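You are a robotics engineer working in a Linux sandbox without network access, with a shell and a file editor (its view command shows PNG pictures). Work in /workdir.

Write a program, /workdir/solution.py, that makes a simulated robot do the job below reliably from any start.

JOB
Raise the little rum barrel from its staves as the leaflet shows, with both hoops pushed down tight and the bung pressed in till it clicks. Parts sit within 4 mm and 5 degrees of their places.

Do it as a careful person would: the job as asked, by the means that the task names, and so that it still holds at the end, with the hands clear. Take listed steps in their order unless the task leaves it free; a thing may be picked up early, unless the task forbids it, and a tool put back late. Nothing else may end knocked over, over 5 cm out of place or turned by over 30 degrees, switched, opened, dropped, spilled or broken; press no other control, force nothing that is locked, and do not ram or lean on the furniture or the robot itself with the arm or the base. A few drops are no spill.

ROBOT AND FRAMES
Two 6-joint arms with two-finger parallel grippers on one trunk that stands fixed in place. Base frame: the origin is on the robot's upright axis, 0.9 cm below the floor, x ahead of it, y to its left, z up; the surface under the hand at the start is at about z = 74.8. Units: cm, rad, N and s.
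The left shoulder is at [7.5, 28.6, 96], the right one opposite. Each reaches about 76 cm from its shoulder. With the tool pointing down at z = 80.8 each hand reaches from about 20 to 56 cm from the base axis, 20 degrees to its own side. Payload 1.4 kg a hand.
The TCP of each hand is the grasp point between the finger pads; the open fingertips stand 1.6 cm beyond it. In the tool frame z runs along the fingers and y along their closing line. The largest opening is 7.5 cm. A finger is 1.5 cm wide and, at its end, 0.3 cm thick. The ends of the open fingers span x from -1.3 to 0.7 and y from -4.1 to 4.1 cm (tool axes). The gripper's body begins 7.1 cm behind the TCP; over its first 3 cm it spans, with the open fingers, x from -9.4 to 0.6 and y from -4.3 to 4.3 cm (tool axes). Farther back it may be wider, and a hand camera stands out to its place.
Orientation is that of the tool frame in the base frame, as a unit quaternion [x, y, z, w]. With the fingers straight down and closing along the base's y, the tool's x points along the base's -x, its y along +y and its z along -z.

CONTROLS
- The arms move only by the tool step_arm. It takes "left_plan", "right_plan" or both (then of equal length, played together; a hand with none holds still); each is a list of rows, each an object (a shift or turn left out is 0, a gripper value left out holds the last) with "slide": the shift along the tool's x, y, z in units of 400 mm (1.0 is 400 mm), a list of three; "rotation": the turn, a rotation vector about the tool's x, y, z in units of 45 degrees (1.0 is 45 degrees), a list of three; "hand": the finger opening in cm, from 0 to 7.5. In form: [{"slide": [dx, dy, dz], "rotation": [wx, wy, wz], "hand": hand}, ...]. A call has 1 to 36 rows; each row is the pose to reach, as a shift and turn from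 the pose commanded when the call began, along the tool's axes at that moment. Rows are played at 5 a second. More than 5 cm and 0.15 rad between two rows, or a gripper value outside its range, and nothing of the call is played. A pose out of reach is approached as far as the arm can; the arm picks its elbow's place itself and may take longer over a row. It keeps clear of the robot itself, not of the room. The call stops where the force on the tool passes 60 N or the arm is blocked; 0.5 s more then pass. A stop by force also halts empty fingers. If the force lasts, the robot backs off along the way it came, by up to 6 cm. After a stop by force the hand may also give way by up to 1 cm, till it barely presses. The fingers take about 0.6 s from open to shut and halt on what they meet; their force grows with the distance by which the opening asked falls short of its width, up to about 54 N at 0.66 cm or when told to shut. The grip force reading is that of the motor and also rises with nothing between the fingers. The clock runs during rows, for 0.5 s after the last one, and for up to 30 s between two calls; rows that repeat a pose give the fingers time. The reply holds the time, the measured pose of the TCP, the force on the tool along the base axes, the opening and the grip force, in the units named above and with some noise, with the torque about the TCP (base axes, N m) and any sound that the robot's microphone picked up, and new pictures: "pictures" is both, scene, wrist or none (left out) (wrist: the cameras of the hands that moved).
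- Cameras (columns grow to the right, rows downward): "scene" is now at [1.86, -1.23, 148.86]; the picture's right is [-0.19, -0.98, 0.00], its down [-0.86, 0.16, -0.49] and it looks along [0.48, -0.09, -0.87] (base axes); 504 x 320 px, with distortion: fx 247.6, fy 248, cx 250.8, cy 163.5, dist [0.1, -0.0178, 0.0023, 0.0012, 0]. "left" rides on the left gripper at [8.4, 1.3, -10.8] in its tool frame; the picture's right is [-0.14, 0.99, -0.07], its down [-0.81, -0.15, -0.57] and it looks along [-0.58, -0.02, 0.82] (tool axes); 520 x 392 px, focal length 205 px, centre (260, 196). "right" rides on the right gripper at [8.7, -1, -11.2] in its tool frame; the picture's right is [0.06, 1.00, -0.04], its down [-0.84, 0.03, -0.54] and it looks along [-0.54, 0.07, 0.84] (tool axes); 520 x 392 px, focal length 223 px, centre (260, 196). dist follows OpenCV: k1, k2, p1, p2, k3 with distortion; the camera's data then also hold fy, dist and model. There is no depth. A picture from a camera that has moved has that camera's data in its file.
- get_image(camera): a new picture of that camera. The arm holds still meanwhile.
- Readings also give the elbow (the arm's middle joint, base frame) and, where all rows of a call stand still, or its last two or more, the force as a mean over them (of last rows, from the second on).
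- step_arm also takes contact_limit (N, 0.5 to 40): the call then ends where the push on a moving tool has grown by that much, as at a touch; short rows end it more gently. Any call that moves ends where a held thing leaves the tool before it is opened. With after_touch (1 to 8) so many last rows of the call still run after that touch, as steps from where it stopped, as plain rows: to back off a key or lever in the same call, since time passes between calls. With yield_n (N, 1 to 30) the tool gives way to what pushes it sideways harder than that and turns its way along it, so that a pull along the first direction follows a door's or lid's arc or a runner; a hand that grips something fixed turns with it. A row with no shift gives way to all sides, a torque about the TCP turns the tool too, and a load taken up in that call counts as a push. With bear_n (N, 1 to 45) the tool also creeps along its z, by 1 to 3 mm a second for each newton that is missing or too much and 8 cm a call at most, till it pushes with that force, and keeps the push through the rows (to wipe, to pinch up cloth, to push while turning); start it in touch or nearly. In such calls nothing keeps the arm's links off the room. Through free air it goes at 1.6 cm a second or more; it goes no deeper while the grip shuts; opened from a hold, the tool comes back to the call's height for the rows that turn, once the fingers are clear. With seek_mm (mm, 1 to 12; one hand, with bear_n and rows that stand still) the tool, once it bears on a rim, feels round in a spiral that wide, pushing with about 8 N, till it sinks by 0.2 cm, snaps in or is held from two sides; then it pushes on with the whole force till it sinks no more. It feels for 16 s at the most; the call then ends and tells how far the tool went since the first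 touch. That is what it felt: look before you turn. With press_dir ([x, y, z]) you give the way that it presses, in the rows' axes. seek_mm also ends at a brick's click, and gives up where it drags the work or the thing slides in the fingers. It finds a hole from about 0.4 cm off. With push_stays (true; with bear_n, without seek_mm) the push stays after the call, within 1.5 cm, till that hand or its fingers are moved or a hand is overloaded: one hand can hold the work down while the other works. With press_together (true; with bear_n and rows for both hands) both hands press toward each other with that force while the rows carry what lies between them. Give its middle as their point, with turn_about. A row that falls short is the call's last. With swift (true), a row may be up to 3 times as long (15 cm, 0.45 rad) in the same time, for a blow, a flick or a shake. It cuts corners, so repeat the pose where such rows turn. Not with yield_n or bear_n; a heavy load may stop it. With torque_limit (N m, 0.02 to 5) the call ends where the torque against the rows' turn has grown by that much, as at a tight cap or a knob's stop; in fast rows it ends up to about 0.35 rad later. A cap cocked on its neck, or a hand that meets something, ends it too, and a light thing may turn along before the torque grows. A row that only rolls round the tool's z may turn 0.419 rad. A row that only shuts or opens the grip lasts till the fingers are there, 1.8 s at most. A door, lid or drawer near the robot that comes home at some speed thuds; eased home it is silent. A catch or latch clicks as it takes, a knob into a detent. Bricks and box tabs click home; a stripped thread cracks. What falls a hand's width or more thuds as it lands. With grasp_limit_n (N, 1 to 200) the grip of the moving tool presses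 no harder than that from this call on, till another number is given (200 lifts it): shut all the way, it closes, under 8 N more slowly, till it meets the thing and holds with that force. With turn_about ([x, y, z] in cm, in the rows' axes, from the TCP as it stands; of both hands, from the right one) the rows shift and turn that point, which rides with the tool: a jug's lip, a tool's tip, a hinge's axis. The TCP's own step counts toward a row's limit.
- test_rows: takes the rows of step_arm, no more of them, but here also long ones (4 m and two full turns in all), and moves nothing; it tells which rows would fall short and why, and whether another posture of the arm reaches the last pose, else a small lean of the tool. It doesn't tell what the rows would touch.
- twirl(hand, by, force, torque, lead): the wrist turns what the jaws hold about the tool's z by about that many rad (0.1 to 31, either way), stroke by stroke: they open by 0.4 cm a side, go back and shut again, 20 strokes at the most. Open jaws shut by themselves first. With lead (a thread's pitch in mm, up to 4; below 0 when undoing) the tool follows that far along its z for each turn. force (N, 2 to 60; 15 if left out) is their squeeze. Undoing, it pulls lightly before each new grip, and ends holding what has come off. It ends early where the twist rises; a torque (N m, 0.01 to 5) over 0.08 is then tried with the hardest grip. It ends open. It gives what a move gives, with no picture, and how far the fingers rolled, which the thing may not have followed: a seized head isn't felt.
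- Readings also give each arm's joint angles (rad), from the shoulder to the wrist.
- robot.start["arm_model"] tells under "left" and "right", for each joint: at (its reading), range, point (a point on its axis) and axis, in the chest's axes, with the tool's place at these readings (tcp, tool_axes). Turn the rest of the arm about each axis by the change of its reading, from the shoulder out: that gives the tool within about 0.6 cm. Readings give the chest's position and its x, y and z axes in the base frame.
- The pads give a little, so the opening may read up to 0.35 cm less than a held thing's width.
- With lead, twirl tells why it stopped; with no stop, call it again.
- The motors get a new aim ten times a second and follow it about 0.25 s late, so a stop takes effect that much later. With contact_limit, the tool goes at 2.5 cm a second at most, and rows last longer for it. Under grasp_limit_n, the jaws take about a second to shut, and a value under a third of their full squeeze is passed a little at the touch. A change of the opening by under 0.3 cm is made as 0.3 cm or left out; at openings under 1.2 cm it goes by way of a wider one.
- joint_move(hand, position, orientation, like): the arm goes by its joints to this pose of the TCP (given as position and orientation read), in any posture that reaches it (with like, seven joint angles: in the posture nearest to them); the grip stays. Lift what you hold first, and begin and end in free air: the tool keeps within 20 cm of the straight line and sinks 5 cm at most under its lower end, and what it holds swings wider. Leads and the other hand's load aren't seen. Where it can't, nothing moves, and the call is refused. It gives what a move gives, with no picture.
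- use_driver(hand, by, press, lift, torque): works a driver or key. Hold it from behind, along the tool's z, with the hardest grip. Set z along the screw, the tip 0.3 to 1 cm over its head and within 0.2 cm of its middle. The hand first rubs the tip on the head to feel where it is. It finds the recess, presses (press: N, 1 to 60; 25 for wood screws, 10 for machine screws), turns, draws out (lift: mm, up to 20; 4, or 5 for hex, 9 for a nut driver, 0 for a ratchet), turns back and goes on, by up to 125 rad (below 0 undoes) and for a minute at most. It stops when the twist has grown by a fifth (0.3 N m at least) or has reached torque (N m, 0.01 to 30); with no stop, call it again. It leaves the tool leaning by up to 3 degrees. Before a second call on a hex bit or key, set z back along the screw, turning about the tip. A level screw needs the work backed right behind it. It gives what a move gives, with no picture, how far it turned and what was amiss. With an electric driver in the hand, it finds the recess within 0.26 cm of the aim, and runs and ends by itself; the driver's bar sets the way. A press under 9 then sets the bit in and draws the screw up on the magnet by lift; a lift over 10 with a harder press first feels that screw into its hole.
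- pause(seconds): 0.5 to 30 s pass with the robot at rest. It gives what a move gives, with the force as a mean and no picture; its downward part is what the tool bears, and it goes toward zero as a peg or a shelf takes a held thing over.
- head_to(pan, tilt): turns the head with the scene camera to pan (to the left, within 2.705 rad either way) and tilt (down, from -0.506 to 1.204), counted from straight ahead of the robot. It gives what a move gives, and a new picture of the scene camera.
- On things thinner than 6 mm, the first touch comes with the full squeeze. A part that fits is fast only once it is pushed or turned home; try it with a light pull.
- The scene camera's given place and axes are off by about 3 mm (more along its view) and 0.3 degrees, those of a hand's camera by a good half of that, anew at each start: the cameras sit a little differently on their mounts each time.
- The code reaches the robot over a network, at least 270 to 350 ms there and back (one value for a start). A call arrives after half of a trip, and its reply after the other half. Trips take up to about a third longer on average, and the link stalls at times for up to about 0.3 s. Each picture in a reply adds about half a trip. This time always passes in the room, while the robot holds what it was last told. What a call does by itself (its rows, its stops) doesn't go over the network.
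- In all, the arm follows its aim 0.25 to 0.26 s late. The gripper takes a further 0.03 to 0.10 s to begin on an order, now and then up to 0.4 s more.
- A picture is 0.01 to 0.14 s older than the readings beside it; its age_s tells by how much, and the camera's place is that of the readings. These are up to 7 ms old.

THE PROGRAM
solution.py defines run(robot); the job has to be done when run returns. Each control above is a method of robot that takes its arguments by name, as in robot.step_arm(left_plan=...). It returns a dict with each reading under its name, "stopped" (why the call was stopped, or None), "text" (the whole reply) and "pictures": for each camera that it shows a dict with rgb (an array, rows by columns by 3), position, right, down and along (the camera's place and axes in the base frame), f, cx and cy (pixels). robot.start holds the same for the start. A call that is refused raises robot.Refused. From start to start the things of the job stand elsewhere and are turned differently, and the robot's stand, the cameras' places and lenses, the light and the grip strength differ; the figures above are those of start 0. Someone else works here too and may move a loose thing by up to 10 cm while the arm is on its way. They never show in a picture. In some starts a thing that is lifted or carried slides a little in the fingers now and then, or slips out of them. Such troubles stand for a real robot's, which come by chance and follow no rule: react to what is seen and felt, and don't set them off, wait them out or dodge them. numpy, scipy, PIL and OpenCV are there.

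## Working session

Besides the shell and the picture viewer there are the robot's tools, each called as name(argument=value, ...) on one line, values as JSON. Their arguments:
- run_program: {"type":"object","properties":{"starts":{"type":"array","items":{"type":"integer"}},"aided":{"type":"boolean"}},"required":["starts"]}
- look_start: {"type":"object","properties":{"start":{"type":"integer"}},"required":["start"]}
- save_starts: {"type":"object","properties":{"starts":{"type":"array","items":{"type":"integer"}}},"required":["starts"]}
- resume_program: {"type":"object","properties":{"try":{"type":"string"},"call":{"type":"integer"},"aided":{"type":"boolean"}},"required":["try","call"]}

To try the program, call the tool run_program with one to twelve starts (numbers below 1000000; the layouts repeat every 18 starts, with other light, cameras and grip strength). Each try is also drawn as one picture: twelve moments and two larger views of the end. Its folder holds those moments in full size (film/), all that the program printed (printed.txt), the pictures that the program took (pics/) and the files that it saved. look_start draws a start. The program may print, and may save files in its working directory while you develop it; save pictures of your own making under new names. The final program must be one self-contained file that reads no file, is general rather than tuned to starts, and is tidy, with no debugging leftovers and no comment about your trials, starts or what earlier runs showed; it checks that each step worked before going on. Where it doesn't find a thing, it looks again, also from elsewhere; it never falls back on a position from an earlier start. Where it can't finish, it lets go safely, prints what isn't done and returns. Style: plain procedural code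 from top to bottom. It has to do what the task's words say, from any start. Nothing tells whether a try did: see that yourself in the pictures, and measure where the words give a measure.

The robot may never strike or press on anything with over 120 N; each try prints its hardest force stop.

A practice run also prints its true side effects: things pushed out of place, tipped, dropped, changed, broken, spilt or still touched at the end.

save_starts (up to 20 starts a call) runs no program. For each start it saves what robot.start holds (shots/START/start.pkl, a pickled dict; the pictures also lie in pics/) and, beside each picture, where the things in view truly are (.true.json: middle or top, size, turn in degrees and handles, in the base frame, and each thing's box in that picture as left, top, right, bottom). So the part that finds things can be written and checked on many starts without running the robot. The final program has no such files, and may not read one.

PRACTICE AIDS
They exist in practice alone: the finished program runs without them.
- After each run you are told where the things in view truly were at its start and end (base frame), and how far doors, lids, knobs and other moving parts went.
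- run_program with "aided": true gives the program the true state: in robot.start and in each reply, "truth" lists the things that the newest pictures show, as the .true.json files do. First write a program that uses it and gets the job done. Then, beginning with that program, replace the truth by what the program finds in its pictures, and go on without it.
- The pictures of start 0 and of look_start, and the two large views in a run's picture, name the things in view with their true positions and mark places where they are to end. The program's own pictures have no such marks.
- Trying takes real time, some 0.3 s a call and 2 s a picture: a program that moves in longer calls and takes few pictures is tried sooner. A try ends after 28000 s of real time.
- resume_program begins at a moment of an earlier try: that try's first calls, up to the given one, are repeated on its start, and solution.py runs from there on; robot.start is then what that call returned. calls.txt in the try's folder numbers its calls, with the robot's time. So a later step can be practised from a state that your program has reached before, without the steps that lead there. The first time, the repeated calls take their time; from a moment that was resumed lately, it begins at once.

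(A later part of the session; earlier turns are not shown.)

```bash
cd /workdir && ls && wc -l src/*.py && cat build.sh && cat src/9_job.py
```

```text
__pycache__
build.sh
dev
final049.py
final056.py
pics
runs
shots
solution.py
src
src_bak037
src_bak039
src_bak040
src_bak043
src_bak044
src_bak047
src_bak048
src_bak049
src_bak057
start0
tab.py
   150 src/1_geometry.py
   168 src/2_shapes.py
   217 src/3_calibration.py
    74 src/4_vision.py
   186 src/5_fitting.py
   373 src/6_finding.py
   294 src/7_moving.py
   639 src/8_taking.py
   594 src/9_job.py
  2695 total
#!/bin/sh
# build.sh [final] [extra dev file]
cd /workdir
if [ "$1" = final ]; then cat src/*.py | grep -v '# DEV' > solution.py
else cat src/*.py dev/hooks.py $1 > solution.py; fi
python3 -m py_compile solution.py


# ---------------------------------------------------------------- the job

SURVEY = np.array([[0.89, -0.14, 1.63, 1.3, 1.6, 0.88], [-0.44, -0.21, 2.13, 1.01, 0.9, 1.86],
                   [-0.42, -0.06, 1.89, 1.3, 1.41, -0.33], [0.9, 0.15, 1.86, 0.75, 2.32, -1.83],
                   [0.64, 0.74, 0.84, 1.3, 1.79, -1.89], [0.05, 0.47, 1.28, 1.42, 1.98, -1.83],
                   [-0.31, 0.28, 1.4, 1.13, 1.53, -1.88], [-0.47, -0.24, 1.88, 0.93, 1.57, -1.68]])
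MOST_TROUBLES = 11
BARREL_TOP = GROOVE_HEIGHT + 2 * STAVE_END
SEAT_HEIGHTS = {"wide hoop": 12.8, "head": 16.35, "small hoop": 16.39, "bung": 17.28}
PRESSED_AT = {"wide hoop": (6.35, 1.76), "head": (3.0, 0.78), "small hoop": (5.45, 1.48), "bung": (0, 2.8)}     # radius, height
STRIDES = {"wide hoop": 0.9, "small hoop": 0.45}      # how far a hoop that is barely on is pressed at a time
BUNG_FORCE = 48
FLEX = 0.03       # how far the fingertips give unknown to the motors, in cm per N
SPIRAL = spin(EZ, np.arange(19) * 1.1) @ shift(np.r_[np.linspace(0, 0.4, 18), 0]) @ spin(EZ, np.arange(19) * -1.1)


def get_bearings(w):
    views = []
    for hand in HANDS:
        set_command(w, hand, tool_pose(hand, PARKED))
    for hand in HANDS:
        for q in [*SURVEY, PARKED]:
            if set_command(w, hand, tool_pose(hand, q)):
                views.append(picture(w, hand))
    calibrate(w, views)
    find_table(w, views)
    find_size(w, views)
    find_things(w, views, KINDS)
    take_stock(w, views)
    dev_look(w, views)  # DEV
    say("stock", " ".join("%s:%s" % (t["kind"][:4], "LOST" if t["T"] is None else "%d" % (100 * t["support"])) for t in w["things"]))  # DEV


def look_around(w):
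    """Looks over the table from fresh places, also at where missing things last were."""
    views = []
    missing = [thing["was"][:3, 3] for thing in w["things"] if thing["T"] is None and "was" in thing]
    for hand in HANDS:
        if w["arms"][hand]["held"]:
            continue
        scene, tour = scene_for(w, hand, 0), list((SURVEY + w["dice"].normal(0, 0.04, SURVEY.shape)))
        for point in missing[:2]:
            q, cameras = viewpoints(w, hand, np.r_[point[:2], w["table"]], (34, 40), (0.9, 1.2))
            high = tool_pose(hand, q)[:, 2, 3] > w["table"] + 20
            tour += [first_clear(scene, q[high], cameras[high, :3, 3] @ way, 3) for way in (EX, -EX + EY, -EX - EY)]
        for q in tour:
            if q is not None and clearance(scene, q)[0] > 2.5 and attempt(w, travel, hand, q, 0):
                views.append(picture(w, hand))
        park(w, hand)
    take_stock(w, views)
    for thing in w["things"]:
        thing["sought"] += 1
    dev_look(w, views)  # DEV
    say("stock", " ".join("%s:%s" % (t["kind"][:4], "LOST" if t["T"] is None else "%d" % (100 * t["support"])) for t in w["things"]))  # DEV
    if the(w, "foot")["T"] is None:
        raise RuntimeError("no foot was found")
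    note_seats(w)


def site_costs(w, sites):
    """For each of these sites of the foot: how awkward its farthest slot and the barrel's top are for the hands."""
    grips = grips_for(w, "oak stave")
    tools = stave_seat(w, np.arange(0, 8, 0.5), 4.5, 1.5)[:, None] @ grips["T"][by_upper_end(grips) & (grips["slide"] == 0)]
    tools = shift(*sites.T, w["table"])[:, None, None] @ tools
    room = np.max([postures(w, hand, tools)[1] for hand in HANDS], (0, 3)).min(1)
    return 1.2 / room.clip(0.01) + 0.1 * norm(sites - [38, 0]) + 0.6 * (sites[:, 0] - 43).clip(0)


def slide_foot(w, site, turns):
    """Slides the foot by its band along the table to a site, and turns it by one of these angles on the way."""
    foot, grips, options = the(w, "foot"), grips_for(w, "foot"), []
    shares = np.linspace(0, 1, 8)
    ways = shift(*np.outer(site - foot["T"][:2, 3], shares))[:, None] @ foot["T"] @ spin(EZ, np.outer(shares, turns))
    for hand in HANDS:
        q, room = postures(w, hand, ways[:, None] @ grips["T"][:, None])
        room = room[1:].min(0) * (abs(np.diff(q, axis=0)).max((0, -1)) < 0.5)
        onward = np.where(room.max(1) > 0.03, 0.1 / room.max(1).clip(0.03), np.inf)
        scene = scene_for(w, hand, 1.5, [foot], alone=True)
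        for stage in q[1::2, np.arange(len(room)), room.argmax(1)]:
            onward = with_air(scene, stage, onward, 0.3)
        costs, openings = taking_costs(w, hand, foot, grips, onward)
        options.append((costs.min(), hand, costs.argmin(), openings[costs.argmin()], room[costs.argmin()].argmax()))
    cost, hand, number, opening, turn = min(options)
    say("slide foot", foot["T"][:2, 3], site, turns[turn], hand, cost)  # DEV
    if np.isinf(cost):
        free_up(w, foot, site)
        raise RuntimeError("no hand could slide the foot")
    approach(w, hand, foot, grips["T"][number], opening)
    close_on(w, hand, foot, grips, number)
    try:
        glide(w, hand, *shift(0, 0, 0.2) @ ways[:, turn] @ inverse(w["arms"][hand]["grip"]), step=0.4)
        steer(w, hand, {"T": pose()}, ways[-1, turn], [hand], 0.7, 2, 2)
        bear(w, hand, -3 * EZ, tool(w, hand))
    finally:
        if holder(w, foot):
            let_go(w, hand, 1.5)
    look(w, hand, reaches=(12, 7, 4, 2))
    park(w, hand)
    confirm(w, foot)


def place_foot(w):
    """Stands the foot where the hands reach all round it, with nothing lying on it."""
    foot, sites = the(w, "foot"), np.transpose(grid(np.arange(30, 50.1, 1.0), np.arange(-16, 16.1, 1.0)))
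    awkward = site_costs(w, sites) + 99 * (inside_table(w, sites) < 10)
    for _ in range(10):
        others, here = known(w, foot), foot["T"][:2, 3]
        gaps = np.array([plan_of(w, [other]).query(np.linspace(here, sites, 6))[0] - 8.3 * w["size"] for other in others])
        on_it = gaps[:, 0, 0] < [-1.8 if hull(w, other)[:, 2].max() < w["table"] + 3.5 else -0.3 for other in others]
        met = (gaps[:, -1] < 0.7) | (gaps.min(1) < np.minimum(gaps[:, 0] - 0.15, 0.4))
        bother = np.array([1.5 + 3 * upright(other, other["T"]) if other["kind"] in PARTS else 99 for other in others])
        costs = awkward + bother @ met + 0.2 * (2.5 - gaps[:, -1]).clip(0, 1.8).sum(0)
        moving = costs.min() < site_costs(w, here[None])[0] - 1.3
        site = sites[costs.argmin()] if moving else here
        in_way = [other for other, hit in zip(others, on_it | moving & met[:, costs.argmin()]) if hit and other["kind"] in PARTS]
        say("site", site, [t["kind"] for t in in_way])  # DEV
        if in_way:
            move_part(w, in_way, site)
        elif moving:
            slide_foot(w, site, np.linspace(-0.9, 0.9, 7))
        else:
            return
    raise RuntimeError("no room for the foot")


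def move_part(w, things, site):
    """Lays the handiest of these parts aside. Where it can't be taken yet, does one thing toward that."""
    thing = min(things, key=lambda thing: len(burden(w, thing)) * 99 + min(ease_of_taking(w, thing), 50))
    if at_hand(w, thing):
        set_down(w, thing, free_places(w, thing, site))
    elif not free_up(w, thing, site):
        raise RuntimeError("no way to get at the %s" % thing["kind"])


def gather_parts(w):
    """Brings nearer the parts that no hand could take with the barrel standing in the way."""
    while w["gathered"] < 6:
        foot = the(w, "foot")["T"]
        barrel = [{"kind": "tap stave", "T": foot @ stave_seat(w, slot, out=0.5)} for slot in range(8)]
        later = w | {"things": w["things"] + barrel}
        hard = [thing for thing in loose(w, *PARTS) if ease_of_taking(later, thing, neighbours(w, thing)) > 9]
        if not hard:
            return
        w["gathered"] += 1
        move_part(w, hard, foot[:2, 3])


def band_view(w, slot):
    """A low, close picture of the foot's band at this slot, if a hand can take one."""
    frame = the(w, "foot")["T"] @ spin(EZ, slot * EIGHTH) @ shift(6 * w["size"], 0, 3.5 * w["size"])
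    point, options = frame[:3, 3], []
    for hand in HANDS:
        scene = scene_for(w, hand, 0, alone=True)
        q, cameras = viewpoints(w, hand, point, (13, 15, 18, 22), (0.2, 0.35, 0.5, 0.65))
        sight = cameras[:, :3, 3] - point
        cost = norm(sight) / 15 - 3 * unit(sight) @ frame[:3, 0] + w["dice"].uniform(0, 0.2, len(q))
        cost += sum(np.isfinite(scene["points"].query(point + far * unit(sight), distance_upper_bound=0.8)[0])
                    for far in range(3, 13))
        best = first_clear(scene, q, cost, 2)
        if best is not None:
            options.append((cost[norm(q - best).argmin()], hand, best))
    cost, hand, q = min(options, key=lambda option: option[0], default=(np.inf, None, None))
    say("band view", slot, cost, hand)  # DEV
    if cost > 0.5:
        return []
    park(w, OTHER[hand])
    travel(w, hand, q, 0)
    views = look(w, hand, reaches=(12, 7, 4, 2))
    confirm(w, the(w, "foot"))
    return views


def rivet_scores(w, view):
    """For each half degree round the foot: how clearly the view shows two bright dots side by side on its band."""
    bearing, z = np.meshgrid(np.radians(np.arange(0, 360, 0.5)), np.arange(3.1, 4.3, 0.05))
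    radius, foot = np.interp(z, [GROOVE_HEIGHT, BAND_HEIGHT], [5.72, 6.29]), the(w, "foot")["T"]
    points = w["size"] * np.stack([radius * np.cos(bearing), radius * np.sin(bearing), z], -1)
    ahead = apply(inverse(view["T"]) @ foot @ spin(EZ, -yaw_of(foot)), points)
    spots = pixels(view, ahead)
    depth, _ = first_hits(view, faces_in_view(w, view, known(w)), spots[::7].reshape(-1, 2))
    seen = (depth.reshape(4, -1) > ahead[::7, :, 2] - 0.4).all(0) & sample(view["clear"], spots).all(0)
    band = gaussian_filter(tones(sample(view["smooth"], spots))[..., 0], 1.5, mode=("nearest", "wrap"))
    around = [np.roll(band, np.round(7 * way[:2]).astype(int), (0, 1)) for way in spin(EZ, np.arange(8) * EIGHTH)[:, 0]]
    dots = (band - np.sort(around, 0)[-3])[7:-7]
    pairs = np.minimum(np.roll(dots, 7, 1), np.roll(dots, -8, 1)).max(0) * minimum_filter1d(seen, 45, mode="wrap")
    return np.clip(pairs - 0.02, 0, 0.2)


def find_rivets(w):
    """Counts the foot's slots from the one over the rivets of its band. Where they can't be seen, turns the foot."""
    foot, scores = the(w, "foot"), np.zeros(720)
    for slot in range(8):
        for view in band_view(w, slot) if scores.max() < 0.14 else ():
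            scores += gaussian_filter(rivet_scores(w, view), 2, mode="wrap")
    say("rivets", scores.max() * 100, 100 * np.roll(scores, 30 - scores.argmax())[60:].max())  # DEV
    if scores.max() < 0.015 + 2 * np.roll(scores, 30 - scores.argmax())[60:].max():
        if not burden(w, foot):
            slide_foot(w, foot["T"][:2, 3], [1.3, 1.6, 1.9])
        raise RuntimeError("the foot's rivets were not to be seen")
    foot["T"] = foot["T"] @ spin(EZ, np.radians(scores.argmax() / 2) - yaw_of(foot["T"]))
    say("rivets off by", [(t['yaw'] - 90 - np.degrees(yaw_of(foot["T"])) + 180) % 360 - 180 for t in DEV["truth"] if t["name"] == "barrel foot"])  # DEV
    foot["seat"] = "foot"
    note_seats(w)


def ready_foot(w):
    lay_aside(w)
    place_foot(w)
    gather_parts(w)
    find_rivets(w)


def note_seats(w):
    """Notes which staves stand in which slots of the foot. A foot that was lost takes its turn from the tap stave in it."""
    foot = the(w, "foot")
    for thing in sorted(known(w), key=lambda thing: thing["kind"] != "tap stave"):
        if upright(thing, thing["T"]) and not holder(w, thing) and not hooped(w, thing):
            marks = w["size"] * LEADING_POINTS[thing["kind"]]
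            leading = thing["kind"] == "tap stave" and foot["seat"] is None
            x, y = (inverse(foot["T"]) @ thing["T"])[:2, 3]
            seats = foot["T"] @ stave_seat(w, np.array([np.arctan2(y, x) / EIGHTH]) if leading else np.arange(8))
            miss = norm(apply(seats, marks) - apply(thing["T"], marks)).max(1)
            thing["seat"] = int(miss.argmin()) if miss.min() < 0.65 and thing["T"][2, 2] > 0.97 else None
            if leading and thing["seat"] == 0:
                foot.update(T=foot["T"] @ spin(EZ, np.arctan2(y, x)), seat="foot")


def stave_seat(w, slot, height=0.0, out=0.0, lean=0.0, aside=0.0):
    """In the foot's frame: a stave in its slot, or with its lower end so far from there."""
    heel = w["size"] * np.array([-1.1, 0, -STAVE_END])
    return (spin(EZ, slot * EIGHTH) @ shift(w["size"] * STAVE_RADIUS + heel[0] + out, aside, w["size"] * GROOVE_HEIGHT + height)
            @ spin(EY, lean) @ shift(*-heel))


def take_posts(w, hand, first, last, point, facing, opening=None):
    """Takes a hand to the first of the poses that it is to work in, and the other to watch the point; all in the foot's frame."""
    foot = the(w, "foot")
    working = joints_for(hand, foot["T"] @ np.array([first, last]))
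    park(w, OTHER[hand])
    travel(w, hand, working[0], opening)
    watch(w, OTHER[hand], apply(foot["T"], point), working, foot["T"][:3, :3] @ facing)
    views = look(w, *HANDS, reaches=(12, 7, 4, 2))
    confirm(w, foot)
    return views


def bring(w, things, places, point, facing=0 * EX):
    """Holds one of these like things over one of these places in the foot's frame. Gives hand, thing and place."""
    hand, number = fetch(w, things, the(w, "foot")["T"] @ places)
    thing, in_hand = w["arms"][hand]["held"], w["arms"][hand]["grip"]
    first, last = np.array([hovering(thing, places[number]), places[number]]) @ inverse(in_hand)
    views = take_posts(w, hand, first, last, point, facing)
    if thing["support"] < 0.7:
        views = relocate(w, thing, slipped(w, thing), *HANDS)
    confirm(w, thing)
    if study_staves(w, views, [thing]):
        raise RuntimeError("the stave in hand is the wrong one or the wrong way round")
    snap(w, "over")  # DEV
    return hand, thing, places[number]


def raise_stave(w, slot):
    foot, seat = the(w, "foot"), stave_seat(w, slot)
    things = loose(w, STAVES[slot == 0])
    astray = [thing for thing in things if norm(thing["T"][:2, 3] - foot["T"][:2, 3]) < 8 or holder(w, thing)]
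    hand, thing, _ = bring(w, astray or things, seat[None], apply(seat, -3 * EZ), seat[:3, 0])
    steer(w, hand, foot, stave_seat(w, slot, 3.6, 1.0, 0.04), HANDS, 0.2)
    steer(w, hand, foot, stave_seat(w, slot, 3.3, 0.25, 0.04), HANDS, 0.12)
    for out in (0.13, 0.3, 0.5, 0.7):      # the band guides it past the edge of the foot's middle
        steer(w, hand, foot, stave_seat(w, slot, 1.7, out, 0.03), HANDS, out)
< truncated lines 312-348 >
...se, height - rise) / 6, 0.28)
    poses = foot @ seat_of(w, kind, rise, bearing) @ spin(EY, tilt) @ spin(EZ, yaw_of(inverse(foot) @ T) - bearing)
    return poses[(tilt > 0) | (bearing == 0)]


def find_on_barrel(w, thing):
    """Finds a part that may have sunk or tilted on its way down to its place."""
    relocate(w, thing, [thing["T"], *on_the_way_down(w, thing["kind"], off_seat(w, thing)[0], thing["T"])], *HANDS)
    confirm(w, thing, 0.45 if thing["kind"] in HOOPS else 0.35)


def plan_press(w, thing, pressed, berth):
    """The hand and its pose, in the foot's frame, for pressing a part where it stands high, away from the sides just pressed.
    Near the staves' tops the fingers keep further out by the berth. On the bung they stand as square as they can."""
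    foot, (radius, height) = the(w, "foot")["T"], w["size"] * np.array(PRESSED_AT[thing["kind"]])
    bearing, lean, slant, yaw = grid(np.arange(0, 6.2, 0.26), [-0.1, 0, 0.1, 0.2], np.arange(-0.45, 0.5, 0.15),
                                     np.arange(-0.9, 1, 0.3))
    out = spin(EZ, bearing)[:, :3, 0]
    now = inverse(foot) @ thing["T"]
    spots = now[:3, 3] + height * now[:3, 2] + radius * (out - np.outer(out @ now[:3, 2], now[:3, 2]))
    spots += out * np.interp(w["size"] * BARREL_TOP - spots[:, 2:], [0.8, 2.3], [berth, 0])
    turns = spin(EZ, bearing) @ spin(EY, np.pi + lean) @ spin(EX, slant) @ spin(EZ, yaw)
    tools = shift(*spots.T) @ turns @ shift(0, 0, -FINGERTIP)
    used = sum(weight * out @ side for weight, side in zip((0.6, 0.4), pressed[::-1]))
    own = 3 * abs(lean - 0.03) + 4 * slant ** 2 + 0.7 * yaw ** 2 + (used - 5 * spots[:, 2]) / (np.ptp(spots[:, 2]) + 0.4)
    if thing["kind"] == "bung":
        own = abs(tools[:, 2, :2]) @ [30, 10] + w["dice"].uniform(0, len(pressed), len(tools))
        tools = tools @ shift(*np.clip(tools[:, 2, :2] * [3, 1], -0.5, 0.5).T)
    options = []
    for hand in HANDS:
        costs, q = reach_costs(w, hand, 0.06, *(foot @ shift(0, 0, up) @ tools for up in (0, -1.5, 3)))
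        costs = with_air(scene_for(w, hand, 0, [thing], alone=True), q, costs + own, -0.6)
        options.append((costs.min(), hand, tools[costs.argmin()], out[costs.argmin()]))
    cost, *plan = min(options, key=lambda option: option[0])
    if np.isinf(cost):
        raise RuntimeError("no hand can press on the %s" % thing["kind"])
    return plan


def press(w, thing, force, pressed, berth=0.0, enough=-0.7):
    """Presses a part down with the shut fingertips, and notes the side. Gives how far short of its place the tips stayed.
    It ends early when that is down to enough."""
    foot = the(w, "foot")
    hand, place, side = plan_press(w, thing, pressed, berth)
    say("press", thing["kind"], hand, foot["T"][:3, :3] @ side, (foot["T"] @ place)[:3, 2], berth)  # DEV
    pressed.append(side)
    take_posts(w, hand, shift(*3.5 * EZ + 1.2 * side) @ place, place, place[:3, 3] * [0.5, 0.5, 1] - 2 * EZ, side, 0)
    steer(w, hand, foot, shift(*1.8 * EZ + 0.5 * side) @ place, HANDS, 0.25, 2)
    steer(w, hand, foot, shift(0, 0, 0.7) @ place, HANDS, 0.15, 3, 1)
    glide(w, hand, foot["T"] @ shift(0, 0, -0.3) @ place, step=0.3)
    for push in (2, 4, 6, 9, *range(force % 6 + 12, force + 1, 6)):
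        push_down(w, hand, foot["T"] @ place, push)
        tip = apply(inverse(foot["T"] @ seat_of(w, thing["kind"])) @ tool(w, hand), FINGERTIP * EZ)
        short = tip[2] - w["size"] * PRESSED_AT[thing["kind"]][1] + FLEX * push
        say("  tip", push, norm(tip[:2]), short)  # DEV
        if short < enough or w["clicked"] and thing["kind"] == "bung":
            break
    ease_off(w, hand)
    glide(w, hand, shift(0, 0, 4) @ tool(w, hand))
    find_on_barrel(w, thing)
    return short


def high_side(w, thing):
    """How far the highest side of a hoop or of the head is above its place."""
    rise, _, tilt = off_seat(w, thing)
    return rise + tilt * PRESSED_AT[thing["kind"]][0]


def riding(w, hoop):
    """Whether a side of the hoop rests on the staves' tops."""
    return high_side(w, hoop) > w["size"] * (BARREL_TOP - SEAT_HEIGHTS[hoop["kind"]]) - 0.15


def fit_hoop(w, kind):
    """Lays a hoop over the staves and drives it down, side after side."""
    foot, thing, pressed, berth = the(w, "foot"), the(w, kind), [], 0.35 * (kind == "wide hoop")
    if holder(w, thing) or off_seat(w, thing)[1] > 1.5 or riding(w, thing) and at_hand(w, thing):
        places = shift(0, 0, w["size"] * BARREL_TOP - 0.5) @ spin(EZ, np.arange(0, 6.2, 0.26))
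        hand, _, place = bring(w, [thing], places, BARREL_TOP * EZ)
        for height, within in ((1.6, 0.3), (0.8, 0.12), (0.3, 0.3), (0, 0.4)):
            steer(w, hand, foot, shift(0, 0, height) @ place, HANDS, within, 3)
        for push in (4, 8, 12) if kind == "small hoop" else ():
            if high_side(w, thing) > 1.0:      # any deeper, the inner finger would be wedged against the staves
                work_in(w, hand, -push * EZ, *place @ SPIRAL[:None if riding(w, thing) else 1])
        let_go(w, hand)
        find_on_barrel(w, thing)
        snap(w, "laid on")  # DEV
    while len(pressed) < 3 or high_side(w, thing) > 0.3:
        if len(pressed) >= (3 if riding(w, thing) else 12):
            raise RuntimeError("the %s would not go down" % kind)
        before = high_side(w, thing)
        barely_on = before > 2 * STRIDES[kind]      # a full press would cock it, or wedge the fingers against a stave
        short = press(w, thing, 25 if len(pressed) < 5 else 38, pressed, berth, before - STRIDES[kind] if barely_on else -0.7)
        if high_side(w, thing) > max(before - 0.4, 1.5):
            berth += 0.15 if short > 2.8 else -0.1
        snap(w, "pressed")  # DEV
    thing["seat"] = kind


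def work_in(w, hand, push, *places):
    """Moves what the hand holds over these places while it pushes so, all in the foot's frame, and looks."""
    foot = the(w, "foot")["T"]
    bear(w, hand, foot[:3, :3] @ push, *foot @ places @ inverse(w["arms"][hand]["grip"]))
    check_hold(w, hand)
    look(w, *HANDS)
    w["arms"][hand]["held"]["kind"] in STAVES or off_seat(w, w["arms"][hand]["held"])  # DEV


def fit_head(w):
    """Dips one edge of the head between the staves, slides it home against them, and levels it onto their ledge."""
    foot, thing, pressed = the(w, "foot"), the(w, "head"), []
    if holder(w, thing) or abs(off_seat(w, thing)[0]) > 0.9 or high_side(w, thing) > 1.2:
        hand, _, seat = bring(w, [thing], seat_of(w, "head", 0, np.arange(8) * EIGHTH), BARREL_TOP * EZ)
        steer(w, hand, foot, seat @ shift(-0.6, 0, 2.7) @ spin(EY, HEAD_DIP), HANDS, 0.15, 3)
        steer(w, hand, foot, seat @ shift(-0.6, 0, 1.9) @ spin(EY, HEAD_DIP), HANDS, 0.25, 2)
        work_in(w, hand, -3 * EZ, seat @ shift(-0.6) @ spin(EY, HEAD_DIP))
        wiggle = shift(0, 0.3 * np.array([0, 1, -1, 1, -1, 0])) @ spin(EZ, 0.04 * np.array([0, 1, 1, -1, -1, 0]))
        for side_push, tilt in [*zip(*grid([1.0, 1.7, 2.4], [HEAD_DIP, 0.12])), (0.35, 0.05), (0, 0)]:
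            if side_push <= 1 or off_seat(w, thing)[0] > 0.8:      # harder only while its other edge rests on the staves' tops
                work_in(w, hand, side_push * seat[:3, 0] - 4 * EZ, *seat @ shift(2 * tilt) @ wiggle @ spin(EY, tilt))
        for push in (6, 9, 12):
            if off_seat(w, thing)[0] > 0.3:
                work_in(w, hand, -push * EZ, *seat @ SPIRAL)
        work_in(w, hand, -EZ, seat)
        let_go(w, hand)
        find_on_barrel(w, thing)
    for _ in range(3):
        rise, aside, tilt = off_seat(w, thing)
        if rise + 4 * tilt < 0.35 and aside < 0.5:
            thing["seat"] = "head"
            return
        press(w, thing, 15, pressed)
    raise RuntimeError("the head would not go in")


def insert_bung(w):
    """Feels the bung into the head's hole, and pushes it in till it stands there."""
    foot, thing = the(w, "foot"), the(w, "bung")
    hand, _, seat = bring(w, [thing], seat_of(w, "bung", 1.0, np.arange(0, 6.2, 0.26)), BARREL_TOP * EZ)
    for height, within in ((1.4, 0.2), (0.6, 0.08), (0.2, 0.2)):
        seat[:2, 3] = apply(inverse(foot["T"]) @ the(w, "head")["T"], 2.2 * EZ)[:2]
        steer(w, hand, foot, shift(0, 0, height) @ seat, HANDS, within, 3)
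    w["clicked"] = False
    for push in (3, 4, 6, 8):
        work_in(w, hand, -push * EZ, *seat @ SPIRAL[:1 if push == 3 else None])
        if off_seat(w, thing)[0] < 1.2 * w["size"] and norm((inverse(foot["T"] @ seat) @ thing["T"])[:2, 3]) < 0.25:
            break
    else:
        raise RuntimeError("the bung did not find its hole")
    snap(w, "bung in")  # DEV
    for push in (9, 13):
        work_in(w, hand, -push * EZ, seat)
    let_go(w, hand)
    find_on_barrel(w, thing)
    snap(w, "bung stands")  # DEV


def drive_bung(w):
    """Grips the standing bung high on its cap, with the wrist right above it, sets it straight and pushes till it clicks."""
    foot, thing, options = the(w, "foot"), the(w, "bung"), []
    grips = grip_family(np.tile(2.6 * w["size"] * EZ, (24, 1)), spin(EZ, np.arange(24) * np.pi / 24) @ END_FOR_END,
                        np.arange(-0.3, 0.35, 0.06), [0.65], 2.52 * w["size"])
    now = inverse(foot["T"]) @ thing["T"]
    straight = shift(*apply(now, EZ) - EZ) @ spin(EZ, yaw_of(now))
    for hand in HANDS:
        costs, q = reach_costs(w, hand, 0.03, *(foot["T"] @ T @ grips["T"] for T in (straight, now, shift(0, 0, 3) @ now)))
        leads = np.array([strain(w, hand, posture, -BUNG_FORCE * EZ) for posture in q])
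        centres, radii = arm_balls(hand, q + leads, 3)
        costs += 20 * norm(leads[:, 3:]) + 10 * (-joint_room(q + leads)).clip(0)
        costs += 0.3 * (radii - body_gaps(centres)).max(1, initial=0)
        options.append((costs.min(), hand, costs.argmin()))
    cost, hand, number = min(options)
    say("drive", options, (foot["T"] @ straight @ grips["T"][number])[:3, 2])  # DEV
    if np.isinf(cost):
        return
    grip = grips["T"][number]
    take_posts(w, hand, shift(0, 0, 3) @ now @ grip, now @ grip, BARREL_TOP * EZ, 0 * EX, 3.8)
    steer(w, hand, thing, shift(0, 0, 1.5) @ grip, HANDS, 0.25, 2)
    steer(w, hand, thing, grip, HANDS, 0.12, 3)
    close_on(w, hand, thing, grips, number)
    place = foot["T"] @ straight @ inverse(w["arms"][hand]["grip"])
    for push in range(BUNG_FORCE % 5, BUNG_FORCE + 1, 5):
        if w["clicked"] or not attempt(w, push_down, hand, place, push):
            break
        dev_bung(w, hand)  # DEV
    if not holder(w, thing):
        raise RuntimeError("the bung got out of the grip")
    let_go(w, hand, 1.0)
    find_on_barrel(w, thing)


def bung_home(w):
    return w["clicked"] and off_seat(w, the(w, "bung"))[0] < 0.45


def fit_bung(w):
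    """Sets the bung in and pushes it home: in a grip and, where that slides on it, with the fingertips on its top."""
    thing, pressed = the(w, "bung"), []
    if holder(w, thing) or max(off_seat(w, thing) / np.array([1.5, 0.5, 0.25])) > 1:
        insert_bung(w)
    for push, *details in ([drive_bung], [drive_bung], [press, thing, BUNG_FORCE, pressed], [press, thing, BUNG_FORCE, pressed]):
        if not bung_home(w):
            push(w, *details)
    if not bung_home(w):
        raise RuntimeError("the bung did not click home")
    thing["seat"] = "bung"


def withdraw(w, hand):
    """Backs the hand off the straight way that gives it the most air, and parks it."""
    if w["arms"][hand]["push"].any():
        ease_off(w, hand)
    scene, start = scene_for(w, hand), tool(w, hand)
    if clearance(scene, joints(w, hand))[0] < 1:
        ways = unit(np.array([EZ, -start[:3, 2], EZ - start[:3, 2], EZ - EX]))
        q = joints_for(hand, shift(*np.transpose(np.arange(1, 6)[:, None, None] * ways)) @ start)
        q = q.clip(JOINT_LOW + scene["misread"], JOINT_HIGH + scene["misread"])
        follow(w, hand, q[clearance(scene, q).reshape(len(ways), -1).clip(max=1).sum(1).argmax()])
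    park(w, hand)


def lay_aside(w, keep=(), anyhow=False):
    """Empties the hands of all but these things; anyhow, as they hang in the fingers."""
    for arm in w["arms"].values():
        if arm["held"] and not any(arm["held"] is thing for thing in keep):
            turn = (spin(EY, np.pi - 0.5) @ arm["grip"])[:3, :3] if anyhow else None
            set_down(w, arm["held"], free_places(w, arm["held"], site_of(w), turn))


def recover(w, kind, troubles):
    """Before a step that needs such a part: clears the hands away, and looks for what is missing or may have moved."""
    for hand in sorted(HANDS, key=lambda hand: bool(w["arms"][hand]["held"])):
        withdraw(w, hand)
    if troubles % 3 == 0 < troubles:
        lay_aside(w, (), troubles > 3)
    unsought = any(thing["T"] is None and thing["sought"] < 2 for thing in w["things"])
    if unsought or troubles % 2 == 0 < troubles or the(w, "foot")["T"] is None or not loose(w, kind):
        look_around(w)
    if not loose(w, kind) and steps_left(w)[0][1] == kind:
        raise RuntimeError("no %s was found" % kind)


def steps_left(w):
    """The steps still to do, in the leaflet's order: what each is called, the part that it needs, and how it is done."""
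    steps = {"foot": ("foot", "foot", ready_foot)}
    steps |= {slot: ("stave %d" % (slot + 1), STAVES[slot == 0], raise_stave, slot) for slot in range(8)}
    for kind, *how in (("wide hoop", fit_hoop, "wide hoop"), ("head", fit_head),
                       ("small hoop", fit_hoop, "small hoop"), ("bung", fit_bung)):
        steps[kind] = (kind, kind, *how)
    return [step for seat, step in steps.items() if not any(thing["seat"] == seat for thing in w["things"])]


def attempt(w, step, *details):
    """Tells whether the step went through without a trouble."""
    try:
        step(w, *details)
    except Exception as trouble:
        say(traceback.format_exc()) if not isinstance(trouble, RuntimeError) else 0  # DEV
        say("TROUBLE", trouble, traceback.format_exc().count("File"), [l.split()[-1] for l in traceback.format_exc().split("\n") if "File" in l])  # DEV
        print("Trouble:", trouble)
        return False
    return True


def build(w):
    """Does the steps in their order. A step that runs into trouble is begun anew from what is then seen."""
    troubles = 0
    for _ in range(80):
        if not steps_left(w) or troubles > MOST_TROUBLES:
            return
        name, kind, *how = steps_left(w)[0]
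        snap(w, "step " + name)  # DEV
        done = attempt(w, recover, kind, troubles) and steps_left(w)[0][0] == name and attempt(w, *how)
        troubles = 0 if done else troubles + 1


def run(robot):
    w = new_world(robot)
    if any(attempt(w, get_bearings) for _ in range(3)):
        build(w)
        any(attempt(w, lay_aside, (), number > 0) for number in range(4))
        for hand in HANDS * 2:
            attempt(w, withdraw, hand)
    if steps_left(w):
        print("Not done:", ", ".join(step[0] for step in steps_left(w)))
```

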